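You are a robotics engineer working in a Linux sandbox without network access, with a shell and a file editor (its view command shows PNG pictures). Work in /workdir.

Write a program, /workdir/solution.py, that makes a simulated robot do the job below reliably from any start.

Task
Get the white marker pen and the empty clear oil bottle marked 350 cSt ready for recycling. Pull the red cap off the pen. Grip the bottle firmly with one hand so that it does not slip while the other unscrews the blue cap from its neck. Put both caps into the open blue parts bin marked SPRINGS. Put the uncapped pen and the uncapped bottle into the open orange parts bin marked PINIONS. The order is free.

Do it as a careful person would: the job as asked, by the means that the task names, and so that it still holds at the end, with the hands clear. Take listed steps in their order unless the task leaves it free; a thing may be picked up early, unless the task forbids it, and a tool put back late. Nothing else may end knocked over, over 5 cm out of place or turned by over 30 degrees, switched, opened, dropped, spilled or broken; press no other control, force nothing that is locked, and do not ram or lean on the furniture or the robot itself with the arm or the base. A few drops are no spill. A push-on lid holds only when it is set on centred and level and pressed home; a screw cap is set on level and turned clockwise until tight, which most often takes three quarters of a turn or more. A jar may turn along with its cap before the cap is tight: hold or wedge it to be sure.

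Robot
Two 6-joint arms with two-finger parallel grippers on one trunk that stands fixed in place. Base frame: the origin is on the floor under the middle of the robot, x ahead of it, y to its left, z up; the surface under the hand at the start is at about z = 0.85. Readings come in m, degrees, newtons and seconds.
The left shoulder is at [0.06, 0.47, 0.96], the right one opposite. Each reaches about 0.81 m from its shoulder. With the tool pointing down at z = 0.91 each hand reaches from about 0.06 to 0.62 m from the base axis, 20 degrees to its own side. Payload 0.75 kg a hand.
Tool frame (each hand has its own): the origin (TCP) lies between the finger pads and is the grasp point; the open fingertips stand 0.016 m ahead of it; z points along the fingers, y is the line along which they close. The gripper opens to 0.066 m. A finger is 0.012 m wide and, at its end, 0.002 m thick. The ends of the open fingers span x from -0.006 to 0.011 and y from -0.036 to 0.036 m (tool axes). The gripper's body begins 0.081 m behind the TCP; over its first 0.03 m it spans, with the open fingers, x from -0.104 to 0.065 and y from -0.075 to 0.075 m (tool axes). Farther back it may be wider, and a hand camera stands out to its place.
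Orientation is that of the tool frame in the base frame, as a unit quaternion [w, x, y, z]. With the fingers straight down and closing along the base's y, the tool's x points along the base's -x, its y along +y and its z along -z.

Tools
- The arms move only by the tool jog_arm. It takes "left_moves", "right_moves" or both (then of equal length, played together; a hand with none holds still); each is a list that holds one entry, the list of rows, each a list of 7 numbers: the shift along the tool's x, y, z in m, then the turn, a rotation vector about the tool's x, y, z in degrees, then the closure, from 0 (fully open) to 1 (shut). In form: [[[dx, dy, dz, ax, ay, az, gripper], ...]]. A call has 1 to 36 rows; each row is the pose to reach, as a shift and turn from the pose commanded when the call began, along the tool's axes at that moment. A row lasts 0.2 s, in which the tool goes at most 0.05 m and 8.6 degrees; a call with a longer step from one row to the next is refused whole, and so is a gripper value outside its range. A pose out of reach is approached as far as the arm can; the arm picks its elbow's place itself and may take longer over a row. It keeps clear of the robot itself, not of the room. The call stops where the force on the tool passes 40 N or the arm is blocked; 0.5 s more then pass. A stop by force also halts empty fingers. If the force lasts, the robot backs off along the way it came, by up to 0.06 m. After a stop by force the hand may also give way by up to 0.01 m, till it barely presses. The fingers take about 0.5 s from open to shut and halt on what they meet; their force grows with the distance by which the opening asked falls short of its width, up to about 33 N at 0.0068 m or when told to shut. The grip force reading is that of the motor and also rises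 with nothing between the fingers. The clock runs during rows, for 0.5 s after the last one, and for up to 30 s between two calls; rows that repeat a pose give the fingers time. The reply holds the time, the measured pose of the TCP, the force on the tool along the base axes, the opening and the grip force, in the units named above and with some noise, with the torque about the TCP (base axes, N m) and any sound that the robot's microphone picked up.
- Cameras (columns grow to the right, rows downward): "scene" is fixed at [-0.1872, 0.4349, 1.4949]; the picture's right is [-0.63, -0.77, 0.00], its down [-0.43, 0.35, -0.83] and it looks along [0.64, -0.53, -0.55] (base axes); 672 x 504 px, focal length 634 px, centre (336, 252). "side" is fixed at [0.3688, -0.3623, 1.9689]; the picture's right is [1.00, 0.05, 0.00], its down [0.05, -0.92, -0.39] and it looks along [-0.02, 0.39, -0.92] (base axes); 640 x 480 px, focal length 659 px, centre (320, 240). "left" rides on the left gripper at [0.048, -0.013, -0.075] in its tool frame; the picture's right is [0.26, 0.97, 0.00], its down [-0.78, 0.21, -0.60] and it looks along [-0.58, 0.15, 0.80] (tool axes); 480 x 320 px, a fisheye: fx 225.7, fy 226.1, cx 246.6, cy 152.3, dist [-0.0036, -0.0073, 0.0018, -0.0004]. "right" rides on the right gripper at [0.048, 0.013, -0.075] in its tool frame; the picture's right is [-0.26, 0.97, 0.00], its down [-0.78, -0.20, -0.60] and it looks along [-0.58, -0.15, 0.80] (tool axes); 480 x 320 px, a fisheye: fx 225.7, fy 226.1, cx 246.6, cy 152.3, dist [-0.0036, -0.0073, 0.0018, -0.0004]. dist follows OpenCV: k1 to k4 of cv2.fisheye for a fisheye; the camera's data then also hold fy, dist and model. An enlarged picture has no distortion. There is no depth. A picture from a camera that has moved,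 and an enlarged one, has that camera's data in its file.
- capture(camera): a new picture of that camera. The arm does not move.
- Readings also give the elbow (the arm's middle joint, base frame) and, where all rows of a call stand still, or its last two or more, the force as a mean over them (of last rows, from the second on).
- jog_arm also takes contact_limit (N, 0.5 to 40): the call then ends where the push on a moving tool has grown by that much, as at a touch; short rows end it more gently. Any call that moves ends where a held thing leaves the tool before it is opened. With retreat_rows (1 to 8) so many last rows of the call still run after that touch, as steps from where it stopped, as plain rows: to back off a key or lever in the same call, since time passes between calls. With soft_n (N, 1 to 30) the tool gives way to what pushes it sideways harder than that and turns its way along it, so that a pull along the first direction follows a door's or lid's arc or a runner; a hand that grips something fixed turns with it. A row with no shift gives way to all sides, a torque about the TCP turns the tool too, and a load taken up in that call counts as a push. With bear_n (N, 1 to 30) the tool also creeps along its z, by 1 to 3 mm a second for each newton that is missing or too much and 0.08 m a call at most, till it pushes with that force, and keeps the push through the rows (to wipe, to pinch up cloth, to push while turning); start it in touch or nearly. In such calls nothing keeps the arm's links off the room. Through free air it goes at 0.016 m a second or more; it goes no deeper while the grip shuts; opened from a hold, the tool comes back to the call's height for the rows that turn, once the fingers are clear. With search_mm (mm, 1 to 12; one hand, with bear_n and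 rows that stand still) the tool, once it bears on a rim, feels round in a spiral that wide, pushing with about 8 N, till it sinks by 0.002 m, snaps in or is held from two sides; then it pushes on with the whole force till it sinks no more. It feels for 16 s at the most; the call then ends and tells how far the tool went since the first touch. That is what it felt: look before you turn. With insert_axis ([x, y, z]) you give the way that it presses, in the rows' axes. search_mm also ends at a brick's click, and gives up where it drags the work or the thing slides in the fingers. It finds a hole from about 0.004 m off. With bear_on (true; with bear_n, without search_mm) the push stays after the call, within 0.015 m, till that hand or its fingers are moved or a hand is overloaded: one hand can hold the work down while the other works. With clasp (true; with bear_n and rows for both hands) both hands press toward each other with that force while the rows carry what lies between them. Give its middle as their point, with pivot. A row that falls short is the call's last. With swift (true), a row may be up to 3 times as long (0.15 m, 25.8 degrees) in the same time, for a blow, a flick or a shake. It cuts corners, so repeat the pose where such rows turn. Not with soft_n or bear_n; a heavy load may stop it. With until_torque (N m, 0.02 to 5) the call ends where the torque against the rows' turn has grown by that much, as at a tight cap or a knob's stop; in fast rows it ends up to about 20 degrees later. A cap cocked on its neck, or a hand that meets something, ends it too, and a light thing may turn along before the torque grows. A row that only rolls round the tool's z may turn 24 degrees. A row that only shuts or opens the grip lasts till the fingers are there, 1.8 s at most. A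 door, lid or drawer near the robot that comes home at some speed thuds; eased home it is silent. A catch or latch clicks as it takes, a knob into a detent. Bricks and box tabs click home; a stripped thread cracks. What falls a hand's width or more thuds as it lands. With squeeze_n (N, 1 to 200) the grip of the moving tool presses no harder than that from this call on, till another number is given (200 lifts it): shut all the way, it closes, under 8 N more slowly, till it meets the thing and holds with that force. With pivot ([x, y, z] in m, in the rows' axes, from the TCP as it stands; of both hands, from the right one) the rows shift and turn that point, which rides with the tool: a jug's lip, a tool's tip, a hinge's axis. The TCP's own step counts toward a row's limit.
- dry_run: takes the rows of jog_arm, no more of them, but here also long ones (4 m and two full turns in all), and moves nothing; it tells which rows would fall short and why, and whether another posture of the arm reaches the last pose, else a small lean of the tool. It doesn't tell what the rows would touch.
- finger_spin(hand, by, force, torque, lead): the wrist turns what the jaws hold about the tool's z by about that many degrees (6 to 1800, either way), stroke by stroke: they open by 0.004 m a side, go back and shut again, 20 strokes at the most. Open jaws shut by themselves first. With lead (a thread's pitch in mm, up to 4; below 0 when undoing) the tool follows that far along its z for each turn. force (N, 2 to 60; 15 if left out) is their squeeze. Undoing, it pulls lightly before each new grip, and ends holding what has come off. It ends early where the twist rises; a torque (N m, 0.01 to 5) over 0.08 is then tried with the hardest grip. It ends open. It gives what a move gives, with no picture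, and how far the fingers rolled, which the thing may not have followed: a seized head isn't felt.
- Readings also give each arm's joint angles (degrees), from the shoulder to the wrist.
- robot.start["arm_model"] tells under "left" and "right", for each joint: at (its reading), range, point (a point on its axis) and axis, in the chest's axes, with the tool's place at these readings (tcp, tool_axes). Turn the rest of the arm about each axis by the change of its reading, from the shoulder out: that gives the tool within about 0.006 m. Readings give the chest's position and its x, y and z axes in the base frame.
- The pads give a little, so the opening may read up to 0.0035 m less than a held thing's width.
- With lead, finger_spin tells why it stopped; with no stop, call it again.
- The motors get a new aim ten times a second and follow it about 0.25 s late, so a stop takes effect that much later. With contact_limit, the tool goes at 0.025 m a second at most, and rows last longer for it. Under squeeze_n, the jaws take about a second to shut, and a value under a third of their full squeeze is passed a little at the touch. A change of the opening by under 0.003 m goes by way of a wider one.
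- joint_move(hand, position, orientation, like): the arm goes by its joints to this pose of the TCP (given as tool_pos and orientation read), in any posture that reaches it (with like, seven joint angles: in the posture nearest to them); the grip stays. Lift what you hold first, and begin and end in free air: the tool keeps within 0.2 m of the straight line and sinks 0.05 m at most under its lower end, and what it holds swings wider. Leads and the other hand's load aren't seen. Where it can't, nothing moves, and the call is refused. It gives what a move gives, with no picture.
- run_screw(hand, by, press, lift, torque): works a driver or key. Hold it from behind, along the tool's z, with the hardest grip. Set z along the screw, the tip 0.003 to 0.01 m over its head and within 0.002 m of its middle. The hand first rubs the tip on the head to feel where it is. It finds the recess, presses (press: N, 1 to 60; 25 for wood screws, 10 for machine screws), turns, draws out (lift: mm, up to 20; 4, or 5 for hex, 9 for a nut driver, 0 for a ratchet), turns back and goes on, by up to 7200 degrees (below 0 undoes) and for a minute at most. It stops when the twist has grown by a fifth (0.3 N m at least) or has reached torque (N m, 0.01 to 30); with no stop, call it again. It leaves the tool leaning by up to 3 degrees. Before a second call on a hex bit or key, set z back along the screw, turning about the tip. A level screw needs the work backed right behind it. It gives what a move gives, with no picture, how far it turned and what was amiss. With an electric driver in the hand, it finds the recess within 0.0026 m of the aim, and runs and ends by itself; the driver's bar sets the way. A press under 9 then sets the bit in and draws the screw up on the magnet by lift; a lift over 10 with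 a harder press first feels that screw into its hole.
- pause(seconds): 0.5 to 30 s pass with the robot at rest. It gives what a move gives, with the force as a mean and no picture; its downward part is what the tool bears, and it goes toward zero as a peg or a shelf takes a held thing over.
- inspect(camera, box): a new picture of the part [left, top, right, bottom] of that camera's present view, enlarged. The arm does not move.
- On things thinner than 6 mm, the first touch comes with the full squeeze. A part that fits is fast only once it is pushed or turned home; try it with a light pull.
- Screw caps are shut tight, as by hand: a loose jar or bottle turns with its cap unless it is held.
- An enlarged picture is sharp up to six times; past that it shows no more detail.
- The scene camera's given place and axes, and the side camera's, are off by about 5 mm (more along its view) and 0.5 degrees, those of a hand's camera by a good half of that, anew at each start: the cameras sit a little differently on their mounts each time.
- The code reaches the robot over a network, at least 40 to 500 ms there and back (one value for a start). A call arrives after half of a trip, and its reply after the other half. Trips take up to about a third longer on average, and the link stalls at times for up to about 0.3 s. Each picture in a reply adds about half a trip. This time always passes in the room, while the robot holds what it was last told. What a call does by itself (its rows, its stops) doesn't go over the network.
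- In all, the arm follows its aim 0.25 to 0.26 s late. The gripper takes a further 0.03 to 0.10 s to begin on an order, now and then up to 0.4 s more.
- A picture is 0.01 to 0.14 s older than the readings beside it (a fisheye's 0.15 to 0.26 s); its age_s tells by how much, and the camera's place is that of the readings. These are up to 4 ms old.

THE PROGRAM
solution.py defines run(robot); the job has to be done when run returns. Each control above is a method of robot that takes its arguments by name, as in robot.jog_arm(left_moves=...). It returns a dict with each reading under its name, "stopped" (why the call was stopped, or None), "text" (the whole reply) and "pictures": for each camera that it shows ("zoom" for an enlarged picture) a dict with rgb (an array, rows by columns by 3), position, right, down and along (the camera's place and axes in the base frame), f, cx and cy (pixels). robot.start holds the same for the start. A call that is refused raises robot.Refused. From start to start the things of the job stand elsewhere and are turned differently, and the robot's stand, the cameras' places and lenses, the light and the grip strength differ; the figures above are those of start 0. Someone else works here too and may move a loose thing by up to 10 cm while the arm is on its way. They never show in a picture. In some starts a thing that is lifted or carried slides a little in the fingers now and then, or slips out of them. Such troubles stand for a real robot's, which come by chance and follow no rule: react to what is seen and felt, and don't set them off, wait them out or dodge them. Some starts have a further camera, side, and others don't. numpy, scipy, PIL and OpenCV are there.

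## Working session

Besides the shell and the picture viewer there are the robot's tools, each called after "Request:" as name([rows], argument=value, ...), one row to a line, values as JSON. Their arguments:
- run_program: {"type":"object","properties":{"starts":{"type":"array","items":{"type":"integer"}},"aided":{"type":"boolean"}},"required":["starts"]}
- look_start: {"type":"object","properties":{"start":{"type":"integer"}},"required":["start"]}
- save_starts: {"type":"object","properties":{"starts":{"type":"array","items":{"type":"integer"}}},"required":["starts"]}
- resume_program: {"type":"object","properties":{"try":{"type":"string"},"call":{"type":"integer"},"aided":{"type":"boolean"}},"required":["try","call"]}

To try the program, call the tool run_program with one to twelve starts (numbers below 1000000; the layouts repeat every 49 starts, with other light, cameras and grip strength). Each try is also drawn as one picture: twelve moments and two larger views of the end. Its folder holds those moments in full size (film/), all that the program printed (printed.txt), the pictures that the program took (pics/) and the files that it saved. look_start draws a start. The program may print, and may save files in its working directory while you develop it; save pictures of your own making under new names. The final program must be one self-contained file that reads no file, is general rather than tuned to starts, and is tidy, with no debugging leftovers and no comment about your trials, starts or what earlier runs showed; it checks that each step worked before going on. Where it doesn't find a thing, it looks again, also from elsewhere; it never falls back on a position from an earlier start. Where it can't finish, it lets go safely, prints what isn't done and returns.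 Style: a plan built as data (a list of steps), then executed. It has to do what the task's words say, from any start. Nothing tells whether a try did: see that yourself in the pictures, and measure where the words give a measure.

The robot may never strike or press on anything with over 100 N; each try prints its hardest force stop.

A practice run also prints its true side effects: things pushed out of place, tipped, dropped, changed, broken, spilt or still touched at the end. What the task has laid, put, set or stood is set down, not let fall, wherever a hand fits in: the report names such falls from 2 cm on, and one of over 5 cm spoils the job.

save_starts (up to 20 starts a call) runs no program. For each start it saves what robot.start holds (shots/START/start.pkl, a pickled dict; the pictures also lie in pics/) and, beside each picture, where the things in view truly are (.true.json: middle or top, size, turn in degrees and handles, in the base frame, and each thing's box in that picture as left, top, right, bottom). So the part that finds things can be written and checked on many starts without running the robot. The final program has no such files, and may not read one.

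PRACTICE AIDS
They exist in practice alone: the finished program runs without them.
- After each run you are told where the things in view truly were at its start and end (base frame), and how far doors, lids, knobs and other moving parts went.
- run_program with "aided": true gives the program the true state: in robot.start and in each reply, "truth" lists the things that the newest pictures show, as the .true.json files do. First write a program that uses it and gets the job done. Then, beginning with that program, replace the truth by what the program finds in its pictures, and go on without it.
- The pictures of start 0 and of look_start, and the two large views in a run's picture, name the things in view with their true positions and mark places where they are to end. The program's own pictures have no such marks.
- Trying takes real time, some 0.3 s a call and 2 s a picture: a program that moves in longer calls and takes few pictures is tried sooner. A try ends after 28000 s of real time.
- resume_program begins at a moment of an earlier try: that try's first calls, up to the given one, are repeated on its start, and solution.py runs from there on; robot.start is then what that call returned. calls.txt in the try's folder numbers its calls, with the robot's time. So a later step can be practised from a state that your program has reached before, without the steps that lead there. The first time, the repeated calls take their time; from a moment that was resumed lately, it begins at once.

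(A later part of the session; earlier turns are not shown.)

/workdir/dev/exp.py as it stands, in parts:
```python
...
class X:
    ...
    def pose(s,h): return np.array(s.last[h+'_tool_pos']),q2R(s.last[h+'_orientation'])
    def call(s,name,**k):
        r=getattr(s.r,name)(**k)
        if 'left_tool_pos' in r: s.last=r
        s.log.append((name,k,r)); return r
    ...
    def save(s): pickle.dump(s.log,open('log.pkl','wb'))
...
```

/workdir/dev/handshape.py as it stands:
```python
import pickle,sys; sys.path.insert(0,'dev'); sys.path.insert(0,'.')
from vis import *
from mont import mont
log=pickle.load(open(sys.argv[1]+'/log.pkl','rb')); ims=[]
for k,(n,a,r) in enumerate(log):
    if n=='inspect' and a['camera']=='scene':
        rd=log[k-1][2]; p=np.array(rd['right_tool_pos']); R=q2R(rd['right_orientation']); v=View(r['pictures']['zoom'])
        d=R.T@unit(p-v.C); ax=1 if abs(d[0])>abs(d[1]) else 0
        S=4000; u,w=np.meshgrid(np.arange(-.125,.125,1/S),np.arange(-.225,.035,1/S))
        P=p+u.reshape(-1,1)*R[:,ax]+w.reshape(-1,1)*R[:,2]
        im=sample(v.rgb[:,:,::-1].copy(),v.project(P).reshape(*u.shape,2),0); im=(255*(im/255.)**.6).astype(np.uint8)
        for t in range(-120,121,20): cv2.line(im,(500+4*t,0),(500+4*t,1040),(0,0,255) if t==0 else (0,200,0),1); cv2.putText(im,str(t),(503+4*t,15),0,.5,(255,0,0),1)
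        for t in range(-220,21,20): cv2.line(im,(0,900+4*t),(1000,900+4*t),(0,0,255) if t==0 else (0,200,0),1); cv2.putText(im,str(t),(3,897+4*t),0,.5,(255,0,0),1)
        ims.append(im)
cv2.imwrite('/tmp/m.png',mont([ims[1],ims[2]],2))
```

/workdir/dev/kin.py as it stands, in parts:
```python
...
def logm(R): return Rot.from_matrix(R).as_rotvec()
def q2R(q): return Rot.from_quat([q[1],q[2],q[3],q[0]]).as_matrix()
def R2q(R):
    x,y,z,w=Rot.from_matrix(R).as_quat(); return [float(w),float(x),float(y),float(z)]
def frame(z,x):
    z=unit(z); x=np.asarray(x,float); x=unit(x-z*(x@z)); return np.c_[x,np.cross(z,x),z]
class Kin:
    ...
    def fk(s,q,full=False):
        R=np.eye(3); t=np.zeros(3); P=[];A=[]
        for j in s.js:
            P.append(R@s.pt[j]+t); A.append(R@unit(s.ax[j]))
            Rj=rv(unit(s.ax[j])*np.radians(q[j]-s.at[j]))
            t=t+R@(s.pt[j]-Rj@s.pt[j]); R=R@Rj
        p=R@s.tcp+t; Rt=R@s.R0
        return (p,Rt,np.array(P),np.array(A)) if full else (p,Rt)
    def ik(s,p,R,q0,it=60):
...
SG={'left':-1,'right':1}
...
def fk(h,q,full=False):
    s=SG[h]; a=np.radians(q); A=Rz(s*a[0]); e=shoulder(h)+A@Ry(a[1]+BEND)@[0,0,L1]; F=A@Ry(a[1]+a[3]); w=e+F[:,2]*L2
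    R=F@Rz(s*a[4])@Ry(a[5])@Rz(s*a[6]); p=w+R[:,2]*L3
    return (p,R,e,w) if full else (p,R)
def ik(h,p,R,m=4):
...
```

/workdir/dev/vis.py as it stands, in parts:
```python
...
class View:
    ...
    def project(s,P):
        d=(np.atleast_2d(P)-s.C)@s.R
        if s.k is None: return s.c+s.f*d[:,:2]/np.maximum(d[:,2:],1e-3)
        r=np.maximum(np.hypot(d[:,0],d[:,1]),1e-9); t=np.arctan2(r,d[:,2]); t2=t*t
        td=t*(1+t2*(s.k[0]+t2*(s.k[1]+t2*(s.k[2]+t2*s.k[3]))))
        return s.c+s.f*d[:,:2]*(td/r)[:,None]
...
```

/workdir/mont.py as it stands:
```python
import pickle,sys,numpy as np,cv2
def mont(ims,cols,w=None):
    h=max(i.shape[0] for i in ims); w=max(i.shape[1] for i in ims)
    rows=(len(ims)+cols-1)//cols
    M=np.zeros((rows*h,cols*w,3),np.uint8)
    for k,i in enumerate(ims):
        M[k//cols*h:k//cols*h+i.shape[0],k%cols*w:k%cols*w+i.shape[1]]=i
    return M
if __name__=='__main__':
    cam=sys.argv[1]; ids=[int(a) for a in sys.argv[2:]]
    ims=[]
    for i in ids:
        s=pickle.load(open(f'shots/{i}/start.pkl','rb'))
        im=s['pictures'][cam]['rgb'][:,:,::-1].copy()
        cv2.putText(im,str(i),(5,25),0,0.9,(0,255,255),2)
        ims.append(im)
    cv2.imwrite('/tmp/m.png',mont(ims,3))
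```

Request:
run_program(starts=[2])

```text
start 2: the program ran to its end; ended at 29 s after 36 calls; force stops 0; side effects: none; picture: runs/006_start2/film.png
truly, at the start (base frame, m): marker pen middle [0.46, -0.059, 0.858], turned 0.0 degrees; marker cap middle [0.46, -0.112, 0.859], turned 0.0 degrees; parts bin middle [0.339, -0.152, 0.875], turned 79.0 degrees; parts bin middle [0.32, 0.192, 0.875], turned 88.0 degrees; damper oil bottle middle [0.447, 0.108, 0.905], turned -47.0 degrees; oil bottle cap middle [0.447, 0.108, 0.955], turned -47.0 degrees; rear axle middle [0.599, 0.042, 0.904], turned to 0.0 degrees (shut 0.0, open 360.0); wheel hub middle [0.599, 0.004, 0.904], turned to 0.0 degrees (shut 0.0, open 360.0); pinion gear middle [0.621, 0.017, 0.907], turned to -0.0 degrees (shut 0.0, open 360.0); spur gear middle [0.61, -0.254, 0.859], turned -90.0 degrees; plus battery lead middle [0.703, 0.078, 0.914]; minus battery lead middle [0.701, 0.069, 0.903]; car stand middle [0.69, 0.056, 0.877], turned -90.0 degrees; model car chassis middle [0.723, 0.05, 0.918], turned -90.0 degrees; parts tray middle [0.61, -0.28, 0.863], turned -90.0 degrees; cleaning swab middle [0.665, 0.302, 0.855], turned -22.0 degrees
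truly, at the end (base frame, m): marker pen middle [0.46, -0.059, 0.858], turned 0.0 degrees; marker cap middle [0.46, -0.112, 0.859], turned 0.0 degrees; parts bin middle [0.339, -0.152, 0.875], turned 79.0 degrees; parts bin middle [0.32, 0.192, 0.875], turned 88.0 degrees; damper oil bottle middle [0.447, 0.108, 0.905], turned -47.0 degrees; oil bottle cap middle [0.447, 0.108, 0.955], turned -47.0 degrees; wheel hub middle [0.599, 0.004, 0.904], turned to 0.0 degrees (shut 0.0, open 360.0); rear axle middle [0.599, 0.042, 0.904], turned to 0.0 degrees (shut 0.0, open 360.0); pinion gear middle [0.621, 0.017, 0.907], turned to -0.0 degrees (shut 0.0, open 360.0); lap timer reset key middle [0.608, 0.627, 0.866], slid to -0.0 (shut 0.0, open 0.001); spur gear middle [0.61, -0.254, 0.859], turned -90.0 degrees; battery pack middle [0.6, 0.47, 0.862], turned -83.0 degrees; pocket lap timer middle [0.62, 0.64, 0.859], turned -90.0 degrees; parts tray middle [0.61, -0.28, 0.863], turned -90.0 degrees; spur gear middle [0.61, -0.304, 0.859], turned -90.0 degrees; plus battery plug middle [0.672, 0.085, 0.913], turned -69.0 degrees
truly, parts that move: rear axle turns from 0 (shut) to 360 (open) degrees: 0 at the start, 0 to 0 on the way, 0 at the end; wheel hub turns from 0 (shut) to 360 (open) degrees: 0 at the start, 0 to 0 on the way, 0 at the end; pinion gear turns from 0 (shut) to 360 (open) degrees: -0 at the start, -0 to -0 on the way, -0 at the end; lap timer reset key slides from 0 (shut) to 1 (open) mm: -0 at the start, -0 to -0 on the way, -0 at the end; transmitter steering wheel turns from 0 (shut) to 35 (open) degrees: 0 at the start, 0 to 0 on the way, 0 at the end; transmitter power switch slides from 0 (shut) to 10 (open) mm: 0 at the start, 0 to 0 on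 the way, 0 at the end; lap timer start key slides from 0 (shut) to 1 (open) mm: -0 at the start, -0 to -0 on the way, -0 at the end
go right [ 0.3641 -0.1157  1.069 ] err mm [ 0.4578 -0.1155 -1.7435] deg [-0.2367 -0.2824  0.0772] t 5.1 None F [7.5, 12.5, 2.0] w 0.066 q [58.9, 7.8, 0.0, 83.7, -24.4, 70.9, 56.0]
go right [ 0.3641 -0.1157  1.069 ] err mm [-0.3422 -1.2155 -1.7435] deg [-0.4791  0.0355  0.0246] t 6.1 None F [0.7, 1.5, -7.7] w 0.066 q [58.9, 7.8, 0.0, 83.7, -24.3, 71.3, 55.9]
go right [ 0.3641 -0.1157  1.069 ] err mm [-0.6422 -0.0155 -3.9435] deg [-0.1478  0.5299  0.0016] t 8.6 None F [-3.2, -2.7, 1.0] w 0.0 q [58.8, 8.0, 0.0, 83.7, -23.6, 71.1, 55.8]
go right [ 0.3641 -0.1157  1.069 ] err mm [-0.1422  0.2845 -2.3435] deg [-0.1338  0.3084 -0.0021] t 9.6 None F [-5.8, -9.3, -6.0] w 0.0 q [58.8, 8.0, 0.0, 83.4, -23.7, 71.2, 55.7]
go right [ 0.3479 -0.0678  1.0869] err mm [-0.9351  0.3417 -0.3973] deg [ 0.0404 -0.0028  0.1316] t 13.9 None F [7.8, 10.8, 2.5] w 0.0 q [47.0, -1.6, 0.0, 101.7, 33.8, 35.3, -82.6]
go right [ 0.3479 -0.0678  1.0869] err mm [-0.1351 -0.4583 -0.1973] deg [ 0.1447  0.0483 -0.1101] t 14.8 None F [8.0, 9.3, 0.9] w 0.0 q [46.9, -1.7, 0.0, 101.7, 33.9, 35.3, -82.6]
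go right [ 0.3641 -0.1157  1.069 ] err mm [0.8578 0.4845 1.2565] deg [-0.3544 -0.1788  0.05  ] t 18.4 None F [-6.4, -14.3, -8.5] w 0.033 q [58.9, 8.0, 0.0, 82.9, -24.4, 71.5, -124.2]
go right [ 0.3641 -0.1157  1.069 ] err mm [0.8578 0.5845 1.3565] deg [-0.3544 -0.1788  0.05  ] t 19.4 None F [-5.5, -8.0, -2.4] w 0.033 q [59.0, 8.0, 0.0, 82.9, -24.4, 71.5, -124.2]
go right [ 0.3641 -0.1157  1.069 ] err mm [0.0578 1.4845 0.2565] deg [-0.0365  0.0633  0.1409] t 21.3 None F [2.9, 5.6, 6.3] w 0.066 q [59.0, 8.1, 0.0, 83.0, -24.0, 71.3, -124.2]
go right [ 0.3641 -0.1157  1.069 ] err mm [-0.8422  1.0845 -5.8435] deg [-0.1919  0.3047  0.2191] t 23.2 None F [4.2, 8.5, 5.5] w 0.05 q [59.0, 8.1, 0.0, 84.1, -24.0, 70.5, -123.9]
go right [ 0.3641 -0.1157  1.069 ] err mm [-0.9422  0.2845 -5.9435] deg [-0.355   0.2945 -0.0602] t 25.2 None F [1.0, 2.1, -2.5] w 0.033 q [58.9, 8.0, 0.0, 84.1, -24.1, 70.8, -123.7]
go right [ 0.3641 -0.1157  1.069 ] err mm [ 0.2578  0.4845 -0.2435] deg [-0.2578  0.0494  0.0828] t 27.1 None F [3.1, 6.6, 1.5] w 0.016 q [58.9, 8.0, 0.0, 83.2, -24.2, 71.4, -124.2]
go right [ 0.3641 -0.1157  1.069 ] err mm [0.7578 0.3845 0.0565] deg [-0.1402 -0.0543  0.11  ] t 29.0 None F [3.7, 7.3, 0.8] w 0.0 q [58.9, 8.0, 0.0, 83.2, -24.2, 71.3, -124.2]
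```

```bash
cd /workdir; python3 dev/handshape.py runs/006_start2
```

```text
(no output)
```

View /tmp/m.png

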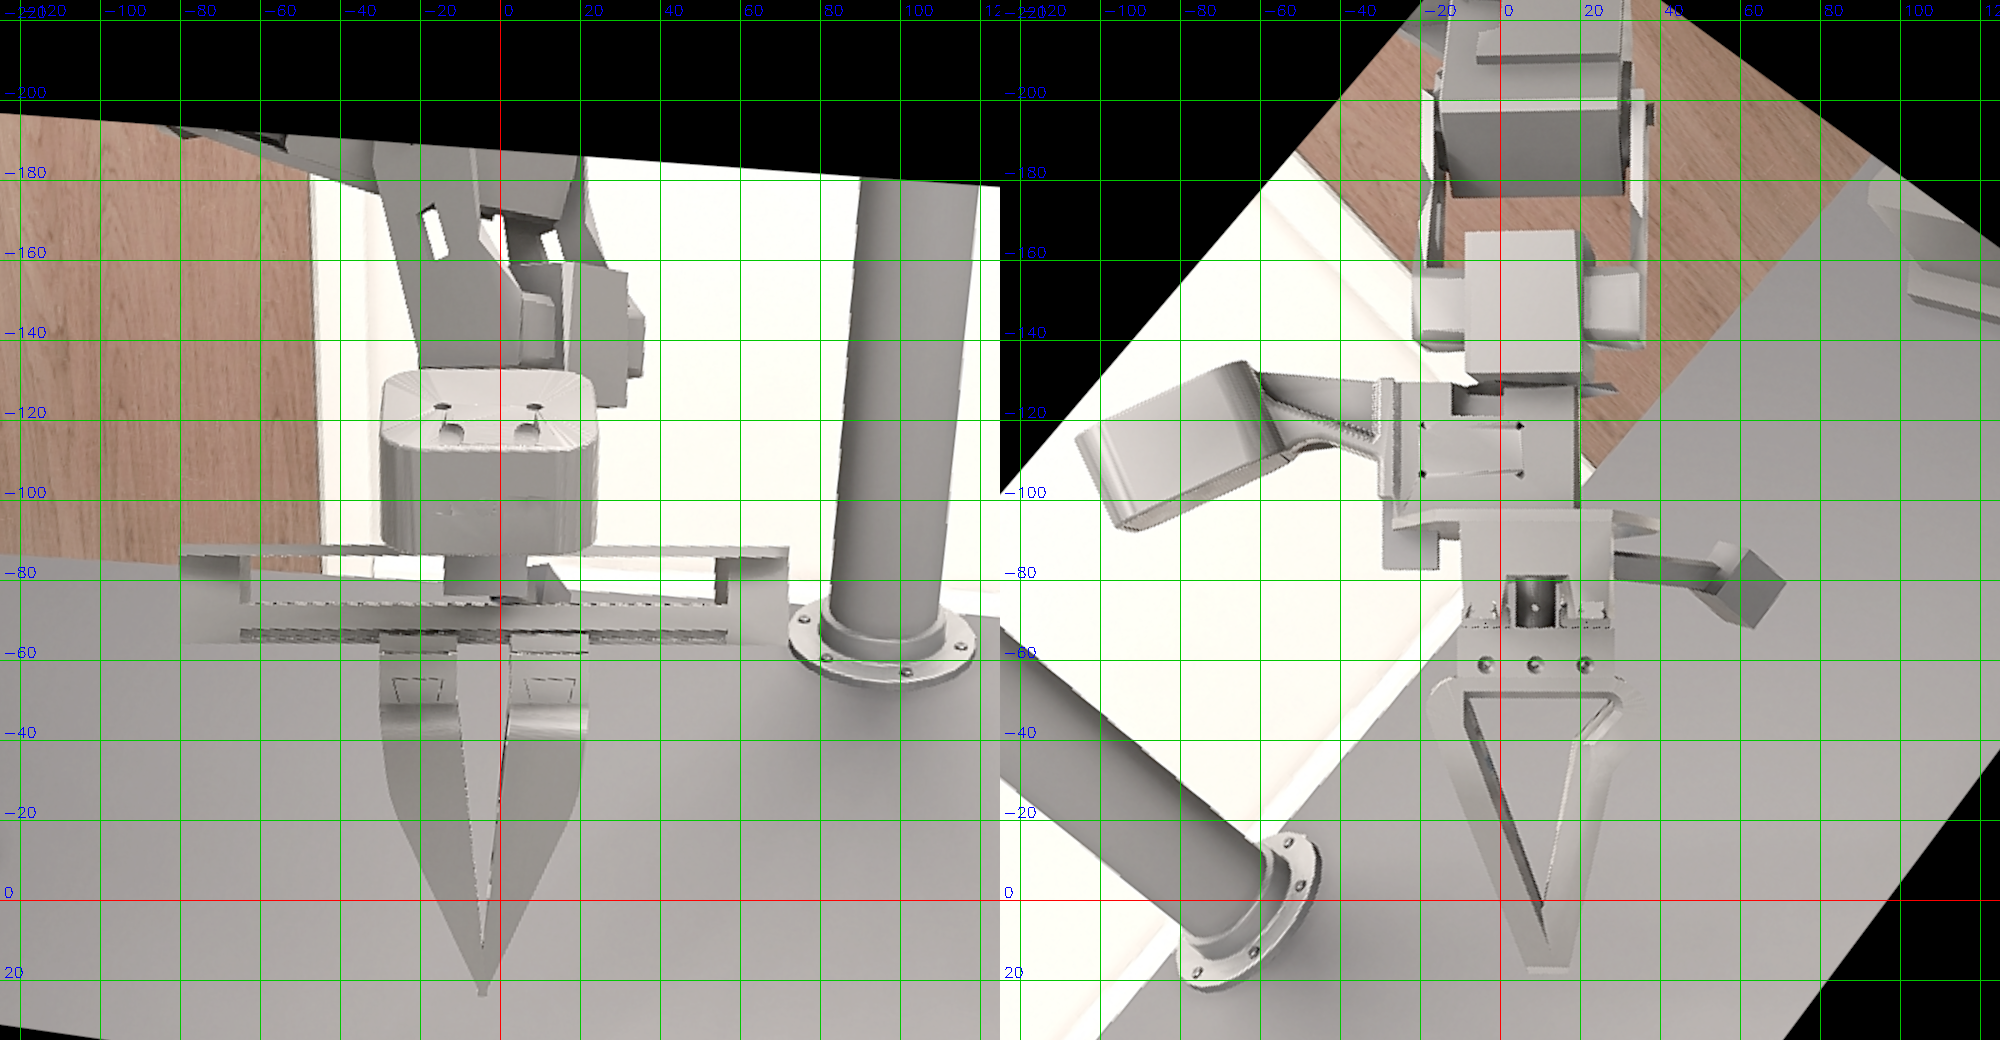

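```bash
cd /workdir; cat > dev/tips.py <<'E'
import pickle,sys; sys.path.insert(0,'dev'); sys.path.insert(0,'.')
from vis import *
from mont import mont
log=pickle.load(open(sys.argv[1]+'/log.pkl','rb')); ims=[]
for k,(n,a,r) in enumerate(log):
    if n=='jog_arm': rd=r
    if n=='inspect' and a['camera']=='right':
        p=np.array(rd['right_tool_pos']); R=q2R(rd['right_orientation']); v=View(r['pictures']['zoom']); g=rd['right_gripper_width']
        im=(255*(v.rgb[:,:,::-1]/255.)**.6).astype(np.uint8)
        print(g,v.rgb.shape,v.f,v.c,R.T@(v.C-p),(R.T@v.R).round(3).tolist())
        for s in (-1,1):
            for xx in (-.003,.008):
                cv2.circle(im,tuple(v.project(p+R@[xx,s*g/2,.016])[0].round().astype(int)),2,(0,0,255),-1)
        ims.append(im)
cv2.imwrite('/tmp/m.png',mont(ims[1:],4))
E
python3 dev/tips.py runs/006_start2; cat shots/5/pics/000_right.json; python3 -c "
import pickle
for i in (3,9):
    s=pickle.load(open(f'/workdir/shots/{i}/start.pkl','rb'))
    import sys; sys.path.insert(0,'/workdir/dev')
    from vis import *
    for h in SG:
        v=View(s['pictures'][h]); p=np.array(s[h+'_tool_pos']); R=q2R(s[h+'_orientation']); print(h,(R.T@(v.C-p)).round(4),(R.T@v.R).round(3).tolist())
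"
```

```text
0.066 (480, 480, 3) [465.4 465.4] [229.8 342.8] [ 0.04835904  0.01053345 -0.07467409] [[-0.256, -0.776, -0.576], [0.967, -0.205, -0.154], [0.001, -0.596, 0.803]]
0.05 (480, 480, 3) [465.4 465.4] [229.8 342.8] [ 0.04846724  0.01089614 -0.07473112] [[-0.257, -0.776, -0.576], [0.967, -0.206, -0.153], [-0.0, -0.596, 0.803]]
0.033 (480, 480, 3) [465.4 465.4] [229.8 342.8] [ 0.04870124  0.01092489 -0.07502517] [[-0.257, -0.776, -0.577], [0.966, -0.205, -0.154], [0.001, -0.597, 0.802]]
0.016 (480, 480, 3) [465.4 465.4] [229.8 342.8] [ 0.04836386  0.0106606  -0.07485605] [[-0.256, -0.777, -0.576], [0.967, -0.206, -0.152], [-0.0, -0.595, 0.803]]
0.0 (480, 480, 3) [465.4 465.4] [229.8 342.8] [ 0.04831639  0.01077435 -0.07489145] [[-0.257, -0.776, -0.576], [0.966, -0.207, -0.153], [-0.001, -0.596, 0.803]]
{"position": [0.2296, -0.0659, 1.1603], "right": [0.2554, 0.9668, -0.0132], "down": [0.7798, -0.1979, 0.5939], "along": [0.5715, -0.1619, -0.8044], "f": 225.7, "cx": 246.6, "cy": 152.3, "fy": 226.1, "dist": [-0.0036, -0.0073, 0.0018, -0.0004], "model": "fisheye", "age_s": 0.196}left [ 0.0484 -0.0128 -0.0748] [[0.256, -0.776, -0.576], [0.967, 0.206, 0.152], [0.0, -0.596, 0.803]]
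right [ 0.0487  0.0142 -0.0749] [[-0.256, -0.775, -0.578], [0.967, -0.205, -0.152], [-0.001, -0.597, 0.802]]
left [ 0.048  -0.0124 -0.0748] [[0.256, -0.777, -0.575], [0.967, 0.205, 0.153], [-0.001, -0.595, 0.803]]
right [ 0.0462  0.0129 -0.0752] [[-0.257, -0.776, -0.576], [0.966, -0.206, -0.153], [-0.0, -0.596, 0.803]]
```

View /tmp/m.png

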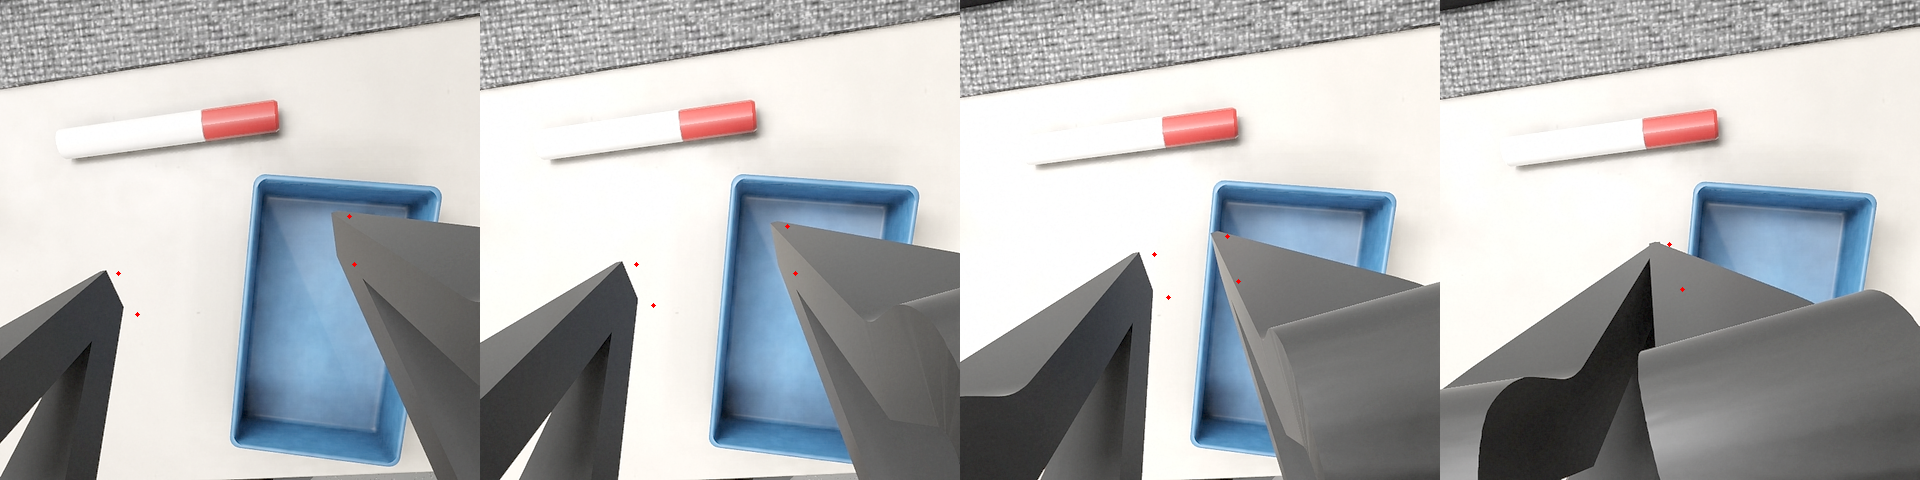

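```bash
cd /workdir; cat > solution.py <<'E'
import sys; sys.path.insert(0,'/workdir/dev')
from exp import *
def run(robot):
    x=X(robot); h='right'; f=open('out.txt','w')
    def jm(h,q):
        p,R=fk(h,q); x.call('joint_move',hand=h,position=p.tolist(),orientation=R2q(R),like=list(map(float,q)))
    def rel(d,g,n=1,hold=1,**k):
        p,R=x.pose(h); dd=R.T@np.array(d)/1000
        r=x.call('jog_arm',right_moves=[[[*map(float,dd*min(i,n)/n),0,0,0,g] for i in range(1,n+1+hold)]],**k)
        p1,R1=x.pose(h); print(d,g,k,'moved',((p1-p)*1000).round(1),np.degrees(logm(R1@R.T)).round(1),'z',p1[2],'F',r[h+'_ft_force'],r[h+'_gripper_width'],r[h+'_grasp_force'],r['clock'],r['stopped'],file=f); return r
    jm('left',np.array([-20,-10,0,90,0,90,0.]))
    R=frame([0,np.sin(.6),-np.cos(.6)],[0,-1,0]); p=np.array([.45,-.25,.93])
    jm(h,ik(h,p,R)[0]); print(x.pose(h)[0]-p,file=f)
    for g in (0,0,.2,.4,.6,.8,1,.6,0,1,0): rel([0,0,0],g,hold=3)
    for d in (2,2,2,-2,-2,-2,-2,5,-5): rel([0,0,d],0)
    for d in (2,2,-2,-2): rel([d,0,0],0)
    for d in (2,2,-2,-2): rel([0,d,0],0)
    rel([0,0,-10],0);rel([0,0,0],.5,hold=3);rel([0,0,0],.5,hold=3);rel([0,0,0],0,hold=3)
    for cl in (3,6):
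        z=x.pose(h)[0][2]
        r=rel([0,0,round((.85-z)*1000)],.6,n=10,contact_limit=cl); print(r['text'][:300],file=f)
        rel([0,0,0],.6); rel([0,0,3],.6); rel([0,0,3],.6); rel([0,0,30],.6)
    x.save()
E
```

```text
(no output)
```

Request:
run_program(starts=[9])

```text
start 9: the program ran to its end; ended at 68 s after 44 calls; force stops 0; side effects: none; picture: runs/007_start9/film.png
truly, at the start (base frame, m): marker pen middle [0.46, -0.009, 0.858], turned 0.0 degrees; marker cap middle [0.46, -0.062, 0.859], turned 0.0 degrees; parts bin middle [0.345, 0.078, 0.875], turned 152.0 degrees; parts bin middle [0.322, 0.281, 0.875], turned 75.0 degrees; damper oil bottle middle [0.46, 0.305, 0.905], turned -123.0 degrees; oil bottle cap middle [0.46, 0.305, 0.955], turned -123.0 degrees; wheel hub middle [0.599, 0.054, 0.904], turned to 0.0 degrees (shut 0.0, open 360.0); rear axle middle [0.599, 0.092, 0.904], turned to 0.0 degrees (shut 0.0, open 360.0); pinion gear middle [0.621, 0.067, 0.907], turned to -0.0 degrees (shut 0.0, open 360.0); spur gear middle [0.61, -0.204, 0.859], turned -90.0 degrees; parts tray middle [0.61, -0.23, 0.863], turned -90.0 degrees
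truly, at the end (base frame, m): marker pen middle [0.46, -0.009, 0.858], turned 0.0 degrees; marker cap middle [0.46, -0.062, 0.859], turned 0.0 degrees; parts bin middle [0.345, 0.078, 0.875], turned 152.0 degrees; parts bin middle [0.322, 0.281, 0.875], turned 75.0 degrees; damper oil bottle middle [0.46, 0.305, 0.905], turned -123.0 degrees; oil bottle cap middle [0.46, 0.305, 0.955], turned -123.0 degrees; spur gear middle [0.61, -0.254, 0.859], turned -90.0 degrees; parts tray middle [0.61, -0.23, 0.863], turned -90.0 degrees; spur gear middle [0.61, -0.204, 0.859], turned -90.0 degrees; battery pack middle [0.6, 0.52, 0.862], turned -83.0 degrees; wheel hub middle [0.599, 0.054, 0.904], turned to 0.0 degrees (shut 0.0, open 360.0); lap timer reset key middle [0.608, 0.677, 0.866], slid to -0.0 (shut 0.0, open 0.001); driver stand middle [0.765, -0.38, 0.876], turned -90.0 degrees; nut driver middle [0.806, -0.166, 0.862], turned 65.0 degrees; pocket lap timer middle [0.62, 0.69, 0.859], turned -90.0 degrees; pinion gear middle [0.621, 0.067, 0.907], turned to -0.0 degrees (shut 0.0, open 360.0)
truly, parts that move: wheel hub turns from 0 (shut) to 360 (open) degrees: 0 at the start, 0 to 0 on the way, 0 at the end; rear axle turns from 0 (shut) to 360 (open) degrees: 0 at the start, 0 to 0 on the way, 0 at the end; pinion gear turns from 0 (shut) to 360 (open) degrees: -0 at the start, -0 to -0 on the way, -0 at the end; lap timer reset key slides from 0 (shut) to 1 (open) mm: -0 at the start, -0 to -0 on the way, -0 at the end; transmitter steering wheel turns from 0 (shut) to 35 (open) degrees: 0 at the start, 0 to 0 on the way, 0 at the end
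```

```bash
cd /workdir; cat $(ls -d runs/* | tail -1)/out.txt
```

```text
[-0.0025  0.0003 -0.0174]
[0, 0, 0] 0 {} moved [-0.4 -0.2  0. ] [0. 0. 0.] z 0.9126 F [16.4, 5.3, -2.6] 0.0661 0.0 6.8 None
[0, 0, 0] 0 {} moved [-0.1 -0.2 -0.1] [-0.1 -0.1 -0.1] z 0.9125 F [14.3, 4.0, -2.5] 0.0661 0.1 8.5 None
[0, 0, 0] 0.2 {} moved [ 0.  -0.1  0.3] [0. 0. 0.] z 0.9128 F [6.5, 3.3, -4.7] 0.0529 0.0 10.4 None
[0, 0, 0] 0.4 {} moved [ 0.1 -0.1  0.4] [0.1 0.1 0.1] z 0.9132 F [6.5, 2.9, -5.8] 0.04 0.0 12.3 None
[0, 0, 0] 0.6 {} moved [ 0.  -0.1  0.3] [-0.1 -0.1 -0. ] z 0.9135 F [7.5, 2.5, -4.4] 0.026 0.1 14.2 None
[0, 0, 0] 0.8 {} moved [0.  0.1 0.3] [0. 0. 0.] z 0.9138 F [6.5, 2.5, -4.6] 0.0129 0.0 16.1 None
[0, 0, 0] 1 {} moved [-0.1 -0.1  0.3] [-0.  -0.   0.1] z 0.9141 F [8.2, 2.8, -3.5] 0.0 25.9 17.8 None
[0, 0, 0] 0.6 {} moved [ 0.  -0.1  0.2] [ 0.1 -0.1 -0. ] z 0.9143 F [7.5, 2.5, -4.3] 0.026 0.1 19.7 None
[0, 0, 0] 0 {} moved [-0.1 -0.1  0.3] [ 0.  -0.   0.1] z 0.9146 F [4.0, 2.3, -4.7] 0.0661 0.1 21.6 None
[0, 0, 0] 1 {} moved [ 1.  -0.1  0.1] [-0.  -0.3 -0.1] z 0.9147 F [14.1, 3.6, -1.8] 0.0 25.9 23.7 None
[0, 0, 0] 0 {} moved [-0.9 -0.3  0.4] [0.1 0.1 0. ] z 0.9151 F [0.4, 1.8, -4.3] 0.0661 0.0 25.8 None
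[0, 0, 2] 0 {} moved [-0.6  0.1  0.3] [0.  0.3 0.1] z 0.9154 F [0.9, 0.2, -6.3] 0.0661 0.2 27.1 None
[0, 0, 2] 0 {} moved [-1.1 -0.3  0.4] [-0.2  0.3  0. ] z 0.9158 F [-0.3, 0.8, -8.3] 0.0661 0.0 28.4 None
[0, 0, 2] 0 {} moved [-0.1 -0.1  0.5] [ 0.  -0.   0.1] z 0.9163 F [5.6, 1.7, -7.0] 0.0661 0.0 29.6 None
[0, 0, -2] 0 {} moved [0.3 0.1 0.3] [-0.   0.  -0.1] z 0.9166 F [1.4, 0.9, -5.7] 0.0661 0.1 31.0 None
[0, 0, -2] 0 {} moved [0.5 0.1 0.4] [-0.  -0.2 -0. ] z 0.917 F [7.3, 1.2, -2.0] 0.0661 0.0 32.3 None
[0, 0, -2] 0 {} moved [0.7 0.1 0.3] [ 0.1 -0.3  0.1] z 0.9173 F [7.4, 1.2, -2.2] 0.0661 0.0 33.6 None
[0, 0, -2] 0 {} moved [1.2 0.3 0. ] [ 0.1 -0.4 -0. ] z 0.9173 F [7.3, 1.8, 0.2] 0.0661 0.0 34.9 None
[0, 0, 5] 0 {} moved [-1.3 -0.2  0. ] [0.1 0.4 0. ] z 0.9173 F [3.0, 1.5, -5.8] 0.0661 0.1 36.2 None
[0, 0, -5] 0 {} moved [1.3 0.1 0.1] [-0.  -0.5 -0.1] z 0.9174 F [8.6, 2.1, 0.6] 0.0661 0.1 37.5 None
[2, 0, 0] 0 {} moved [0. 0. 0.] [-0.1  0.1  0. ] z 0.9174 F [-1.8, -2.0, -0.5] 0.0661 0.0 38.8 None
[2, 0, 0] 0 {} moved [1.5 0.3 1.6] [ 0.1 -0.4  0. ] z 0.919 F [-13.9, -1.8, -2.5] 0.0661 0.0 40.1 None
[-2, 0, 0] 0 {} moved [0.3 0.  0.3] [ 0.   0.  -0.1] z 0.9193 F [-0.3, -0.5, 0.4] 0.0661 0.1 41.4 None
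[-2, 0, 0] 0 {} moved [-0.2 -0.2 -0.3] [0.1 0.1 0.1] z 0.919 F [10.8, 2.5, 1.3] 0.0661 0.1 42.7 None
[0, 2, 0] 0 {} moved [-0.2  0.  -0.1] [0. 0. 0.] z 0.9189 F [6.6, 0.4, -0.2] 0.0661 0.0 44.0 None
[0, 2, 0] 0 {} moved [-1.   1.9  0.1] [-0.   0.  -0.2] z 0.919 F [3.7, -0.2, -0.2] 0.0661 0.2 45.3 None
[0, -2, 0] 0 {} moved [-0.1  0.  -0.1] [-0.1  0.   0.2] z 0.9189 F [7.8, 2.5, -0.2] 0.0661 0.1 46.6 None
[0, -2, 0] 0 {} moved [ 0.7 -1.4 -0.2] [ 0.1 -0.  -0.2] z 0.9187 F [5.0, 2.8, -0.2] 0.0661 0.0 47.9 None
[0, 0, -10] 0 {} moved [-0.5 -0.5 -4.5] [ 0.  -0.7  0.1] z 0.9142 F [8.1, 1.6, 3.0] 0.0661 0.1 49.1 None
[0, 0, 0] 0.5 {} moved [-0.4 -0.2 -0.5] [-0.1  0.1  0. ] z 0.9137 F [6.6, 2.2, 2.1] 0.033 0.0 51.0 None
[0, 0, 0] 0.5 {} moved [-0.2  0.  -0.2] [0. 0. 0.] z 0.9135 F [5.4, 1.2, 2.5] 0.033 0.1 52.7 None
[0, 0, 0] 0 {} moved [-0.1  0.  -0.2] [-0.   0.2 -0.1] z 0.9133 F [-0.2, 0.1, 1.4] 0.0661 0.0 54.6 None
[0, 0, -63] 0.6 {'contact_limit': 3} moved [-0.7 -0.5 -0.9] [-0.1 -0.1 -0. ] z 0.9124 F [-7.0, -1.9, -2.1] 0.026 0.1 55.9 stopped in row 2 (right hand): the force on the tool changed by as much as was asked; the commanded pose now lies on the row's line, as far along as the tool got
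clock: 55.9
left_tool_pos: [0.3776, 0.5853, 1.1164]
left_orientation: [0.078, -0.173, 0.982, 0.015]
left_ft_force: [-0.7, -1.3, -0.8]
left_ft_torque: [-0.01, 0.01, 0.02]
left_gripper_width: 0.0661
left_grasp_force: 0.1
left_joint angles: [-19.9, -9.3, 0.0, 90.1, -0.2, 90.1, 0.1]
left_elbow: [0.0699,
[0, 0, 0] 0.6 {} moved [0.1 0.  0.2] [0. 0. 0.] z 0.9126 F [-5.9, -1.6, -2.2] 0.026 0.0 57.2 None
[0, 0, 3] 0.6 {} moved [-0.8 -0.4  0. ] [-0.2  0.5  0.1] z 0.9126 F [-6.8, -2.1, -4.5] 0.026 0.1 58.5 None
[0, 0, 3] 0.6 {} moved [-0.5 -0.2  1. ] [-0.   0.2 -0.2] z 0.9136 F [-7.5, -2.0, -5.4] 0.026 0.0 59.8 None
[0, 0, 30] 0.6 {} moved [-0.4 -0.3 22.5] [-0.3  0.9  0. ] z 0.9361 F [-0.4, 0.2, -11.1] 0.026 0.1 61.1 None
[0, 0, -86] 0.6 {'contact_limit': 6} moved [2.  1.1 1. ] [ 0.4 -0.8  0.3] z 0.9371 F [6.6, 2.2, 2.7] 0.026 0.0 62.6 stopped in row 2 (right hand): the force on the tool changed by as much as was asked; the commanded pose now lies on the row's line, as far along as the tool got
clock: 62.6
left_tool_pos: [0.3776, 0.5854, 1.1162]
left_orientation: [0.078, -0.173, 0.982, 0.015]
left_ft_force: [-1.4, -0.8, -0.1]
left_ft_torque: [0.01, 0.02, 0.01]
left_gripper_width: 0.0661
left_grasp_force: 0.0
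left_joint angles: [-19.9, -9.3, 0.0, 90.1, -0.2, 90.1, 0.1]
left_elbow: [0.0699, 
[0, 0, 0] 0.6 {} moved [ 0.8  0.6 -1.4] [ 0.3 -0.4 -0.4] z 0.9357 F [6.1, 1.1, 2.1] 0.026 0.0 63.9 None
[0, 0, 3] 0.6 {} moved [-0.4 -0.1  0. ] [-0.1  0.2  0.1] z 0.9357 F [1.9, 1.6, -3.0] 0.026 0.1 65.2 None
[0, 0, 3] 0.6 {} moved [-1.2 -0.4  0.2] [-0.   0.4 -0.1] z 0.9359 F [0.9, 2.1, -4.6] 0.026 0.1 66.4 None
[0, 0, 30] 0.6 {} moved [-1.7 -1.4 22.7] [-0.2  0.9 -0. ] z 0.9586 F [-0.8, 0.8, -10.4] 0.026 0.1 67.7 None
```

```bash
cd /workdir; cat > solution.py <<'E'
import sys; sys.path.insert(0,'/workdir/dev')
from exp import *
def run(robot):
    x=X(robot); h='right'; f=open('out.txt','w')
    def jm(h,q):
        p,R=fk(h,q); x.call('joint_move',hand=h,position=p.tolist(),orientation=R2q(R),like=list(map(float,q)))
    def rel(d,g,n=1,hold=1,w=(0,0,0),**k):
        p,R=x.pose(h); dd=R.T@np.array(d)/1000
        r=x.call('jog_arm',right_moves=[[[*map(float,dd*min(i,n)/n),*w,g] for i in range(1,n+1+hold)]],**k)
        p1,R1=x.pose(h); print(d,g,w,k,'moved',((p1-p)*1000).round(1),np.degrees(logm(R1@R.T)).round(1),'z',p1[2],'F',r[h+'_ft_force'],r[h+'_gripper_width'],r['clock'],r['stopped'],file=f); return r
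    jm('left',np.array([-20,-10,0,90,0,90,0.]))
    jm(h,np.array([59.0, 8.0, 0.0, 82.9, -24.4, 71.5, -124.2]))
    for pre in ([0,0,10],[0,0,-10],[10,0,0],[-10,0,0]):
        rel(pre,0); rel([0,0,0],.5,hold=5); rel([0,0,0],0,hold=5); rel([0,-1,.2],.5,hold=5);  rel([0,1,-.2],0,hold=5,w=(.1,0,0)); rel([0,0,0],.5,hold=5,w=(.1,0,0)); rel([0,0,0],0,hold=5)
    x.save()
E
```

```text
(no output)
```

Request:
run_program(starts=[2])

```text
start 2: the program ran to its end; ended at 55 s after 30 calls; force stops 0; side effects: none; picture: runs/008_start2/film.png
truly, at the start (base frame, m): marker pen middle [0.46, -0.059, 0.858], turned 0.0 degrees; marker cap middle [0.46, -0.112, 0.859], turned 0.0 degrees; parts bin middle [0.339, -0.152, 0.875], turned 79.0 degrees; parts bin middle [0.32, 0.192, 0.875], turned 88.0 degrees; damper oil bottle middle [0.447, 0.108, 0.905], turned -47.0 degrees; oil bottle cap middle [0.447, 0.108, 0.955], turned -47.0 degrees; rear axle middle [0.599, 0.042, 0.904], turned to 0.0 degrees (shut 0.0, open 360.0); wheel hub middle [0.599, 0.004, 0.904], turned to 0.0 degrees (shut 0.0, open 360.0); pinion gear middle [0.621, 0.017, 0.907], turned to -0.0 degrees (shut 0.0, open 360.0); spur gear middle [0.61, -0.254, 0.859], turned -90.0 degrees; plus battery lead middle [0.703, 0.078, 0.914]; minus battery lead middle [0.701, 0.069, 0.903]; car stand middle [0.69, 0.056, 0.877], turned -90.0 degrees; model car chassis middle [0.723, 0.05, 0.918], turned -90.0 degrees; parts tray middle [0.61, -0.28, 0.863], turned -90.0 degrees; cleaning swab middle [0.665, 0.302, 0.855], turned -22.0 degrees
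truly, at the end (base frame, m): marker pen middle [0.46, -0.059, 0.858], turned 0.0 degrees; marker cap middle [0.46, -0.112, 0.859], turned 0.0 degrees; parts bin middle [0.339, -0.152, 0.875], turned 79.0 degrees; parts bin middle [0.32, 0.192, 0.875], turned 88.0 degrees; damper oil bottle middle [0.447, 0.108, 0.905], turned -47.0 degrees; oil bottle cap middle [0.447, 0.108, 0.955], turned -47.0 degrees; wheel hub middle [0.599, 0.004, 0.904], turned to 0.0 degrees (shut 0.0, open 360.0); rear axle middle [0.599, 0.042, 0.904], turned to 0.0 degrees (shut 0.0, open 360.0); pinion gear middle [0.621, 0.017, 0.907], turned to -0.0 degrees (shut 0.0, open 360.0); lap timer reset key middle [0.608, 0.627, 0.866], slid to -0.0 (shut 0.0, open 0.001); spur gear middle [0.61, -0.254, 0.859], turned -90.0 degrees; parts tray middle [0.61, -0.28, 0.863], turned -90.0 degrees; battery pack middle [0.6, 0.47, 0.862], turned -83.0 degrees; pocket lap timer middle [0.62, 0.64, 0.859], turned -90.0 degrees; spur gear middle [0.61, -0.304, 0.859], turned -90.0 degrees; plus battery plug middle [0.672, 0.085, 0.913], turned -69.0 degrees
truly, parts that move: rear axle turns from 0 (shut) to 360 (open) degrees: 0 at the start, 0 to 0 on the way, 0 at the end; wheel hub turns from 0 (shut) to 360 (open) degrees: 0 at the start, 0 to 0 on the way, 0 at the end; pinion gear turns from 0 (shut) to 360 (open) degrees: -0 at the start, -0 to -0 on the way, -0 at the end; lap timer reset key slides from 0 (shut) to 1 (open) mm: -0 at the start, -0 to -0 on the way, -0 at the end; transmitter steering wheel turns from 0 (shut) to 35 (open) degrees: 0 at the start, 0 to 0 on the way, 0 at the end; transmitter power switch slides from 0 (shut) to 10 (open) mm: 0 at the start, 0 to 0 on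 the way, 0 at the end
```

```bash
cd /workdir; cat $(ls -d runs/* | tail -1)/out.txt
```

```text
[0, 0, 10] 0 (0, 0, 0) {} moved [ 0.2 -0.8  4.1] [-0.5 -0.1  0.5] z 1.0559 F [0.4, 0.6, -8.8] 0.066 6.2 None
[0, 0, 0] 0.5 (0, 0, 0) {} moved [-0.6  0.   1.5] [0.2 0.2 0.1] z 1.0574 F [0.9, 1.7, -7.7] 0.033 8.2 None
[0, 0, 0] 0 (0, 0, 0) {} moved [-0.2  0.   1.3] [ 0.1 -0.1  0. ] z 1.0587 F [5.7, 8.3, -1.1] 0.066 10.1 None
[0, -1, 0.2] 0.5 (0, 0, 0) {} moved [ 0.3 -0.6  0.6] [-0.1 -0.1 -0. ] z 1.0593 F [2.3, 3.0, -3.5] 0.033 11.9 None
[0, 1, -0.2] 0 (0.1, 0, 0) {} moved [-0.3  0.3  0.9] [ 0.1  0.1 -0.1] z 1.0602 F [-0.8, -0.2, -6.9] 0.066 13.7 None
[0, 0, 0] 0.5 (0.1, 0, 0) {} moved [ 0.8 -0.1  0.6] [ 0.  -0.2  0. ] z 1.0608 F [4.1, 4.2, -2.9] 0.033 15.4 None
[0, 0, 0] 0 (0, 0, 0) {} moved [-0.4 -0.3  1.5] [0. 0. 0.] z 1.0623 F [-1.5, 0.0, -5.4] 0.066 17.4 None
[0, 0, -10] 0 (0, 0, 0) {} moved [ 0.1  1.5 -6.5] [ 0.4 -0.1  0.2] z 1.0558 F [7.3, 13.8, 6.8] 0.066 18.3 None
[0, 0, 0] 0.5 (0, 0, 0) {} moved [ 0.2  0.4 -0.4] [ 0.2 -0.1  0.1] z 1.0554 F [7.4, 14.2, 5.1] 0.033 20.3 None
[0, 0, 0] 0 (0, 0, 0) {} moved [-0.1 -0.3 -0.1] [0. 0. 0.] z 1.0553 F [6.7, 9.9, 1.3] 0.066 22.2 None
[0, -1, 0.2] 0.5 (0, 0, 0) {} moved [-0.1 -0.3  0. ] [-0.1  0.1 -0. ] z 1.0553 F [6.5, 9.9, 2.3] 0.033 24.0 None
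[0, 1, -0.2] 0 (0.1, 0, 0) {} moved [ 0.  -0.1  0.1] [ 0.  -0.1 -0. ] z 1.0554 F [4.1, 4.1, -0.3] 0.066 25.8 None
[0, 0, 0] 0.5 (0.1, 0, 0) {} moved [ 0.2  0.4 -0.3] [0.2 0.  0.2] z 1.0551 F [7.3, 13.6, 4.8] 0.033 27.5 None
[0, 0, 0] 0 (0, 0, 0) {} moved [ 0.1 -0.2  0.3] [0. 0. 0.] z 1.0554 F [2.1, 3.2, -2.4] 0.066 29.5 None
[10, 0, 0] 0 (0, 0, 0) {} moved [ 7.1 -3.3  4.4] [ 0.  -0.4  0. ] z 1.0598 F [-7.5, -8.9, -6.9] 0.066 30.5 None
[0, 0, 0] 0.5 (0, 0, 0) {} moved [ 0.5 -0.3 -0.1] [ 0.3  0.3 -0.2] z 1.0597 F [-3.7, -2.8, -2.2] 0.033 32.4 None
[0, 0, 0] 0 (0, 0, 0) {} moved [0.2 0.7 0.2] [ 0.2 -0.1  0.1] z 1.0599 F [0.7, 2.4, 1.6] 0.066 34.4 None
[0, -1, 0.2] 0.5 (0, 0, 0) {} moved [ 0.4 -0.2  0.2] [-0.1 -0.1 -0. ] z 1.0601 F [0.8, 1.2, 0.1] 0.033 36.1 None
[0, 1, -0.2] 0 (0.1, 0, 0) {} moved [-0.2 -0.5  0.5] [-0.1  0.2 -0. ] z 1.0606 F [-6.2, -9.1, -7.3] 0.066 37.9 None
[0, 0, 0] 0.5 (0.1, 0, 0) {} moved [0.5 1.1 0.1] [ 0.5 -0.2  0.1] z 1.0607 F [4.7, 7.9, 5.7] 0.033 39.7 None
[0, 0, 0] 0 (0, 0, 0) {} moved [-0.1 -0.2  0. ] [-0.1  0.1 -0.1] z 1.0607 F [-2.8, -4.6, -4.4] 0.066 42.5 None
[-10, 0, 0] 0 (0, 0, 0) {} moved [-7.2  2.4 -5.6] [-0.4  0.3  0. ] z 1.0551 F [9.3, 12.8, 3.4] 0.066 43.4 None
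[0, 0, 0] 0.5 (0, 0, 0) {} moved [-0.7 -0.7 -1.1] [-0.1  0.1  0.1] z 1.054 F [7.9, 13.3, 3.5] 0.033 45.4 None
[0, 0, 0] 0 (0, 0, 0) {} moved [-0.3 -0.3  0.2] [-0.   0.1  0. ] z 1.0542 F [3.6, 4.4, -1.4] 0.066 47.4 None
[0, -1, 0.2] 0.5 (0, 0, 0) {} moved [-0.5 -0.4 -1.4] [-0.1 -0.  -0. ] z 1.0528 F [9.1, 14.5, 5.2] 0.033 49.1 None
[0, 1, -0.2] 0 (0.1, 0, 0) {} moved [ 0.3 -0.8 -0.8] [-0.1 -0.3 -0.1] z 1.052 F [9.5, 14.5, 5.8] 0.066 50.9 None
[0, 0, 0] 0.5 (0.1, 0, 0) {} moved [-0.1  0.   0.3] [0. 0. 0.] z 1.0523 F [2.4, 2.9, -5.1] 0.033 52.6 None
[0, 0, 0] 0 (0, 0, 0) {} moved [-0.3  0.4  0.2] [0.  0.1 0.3] z 1.0525 F [2.5, 3.1, -3.0] 0.066 54.6 None
```

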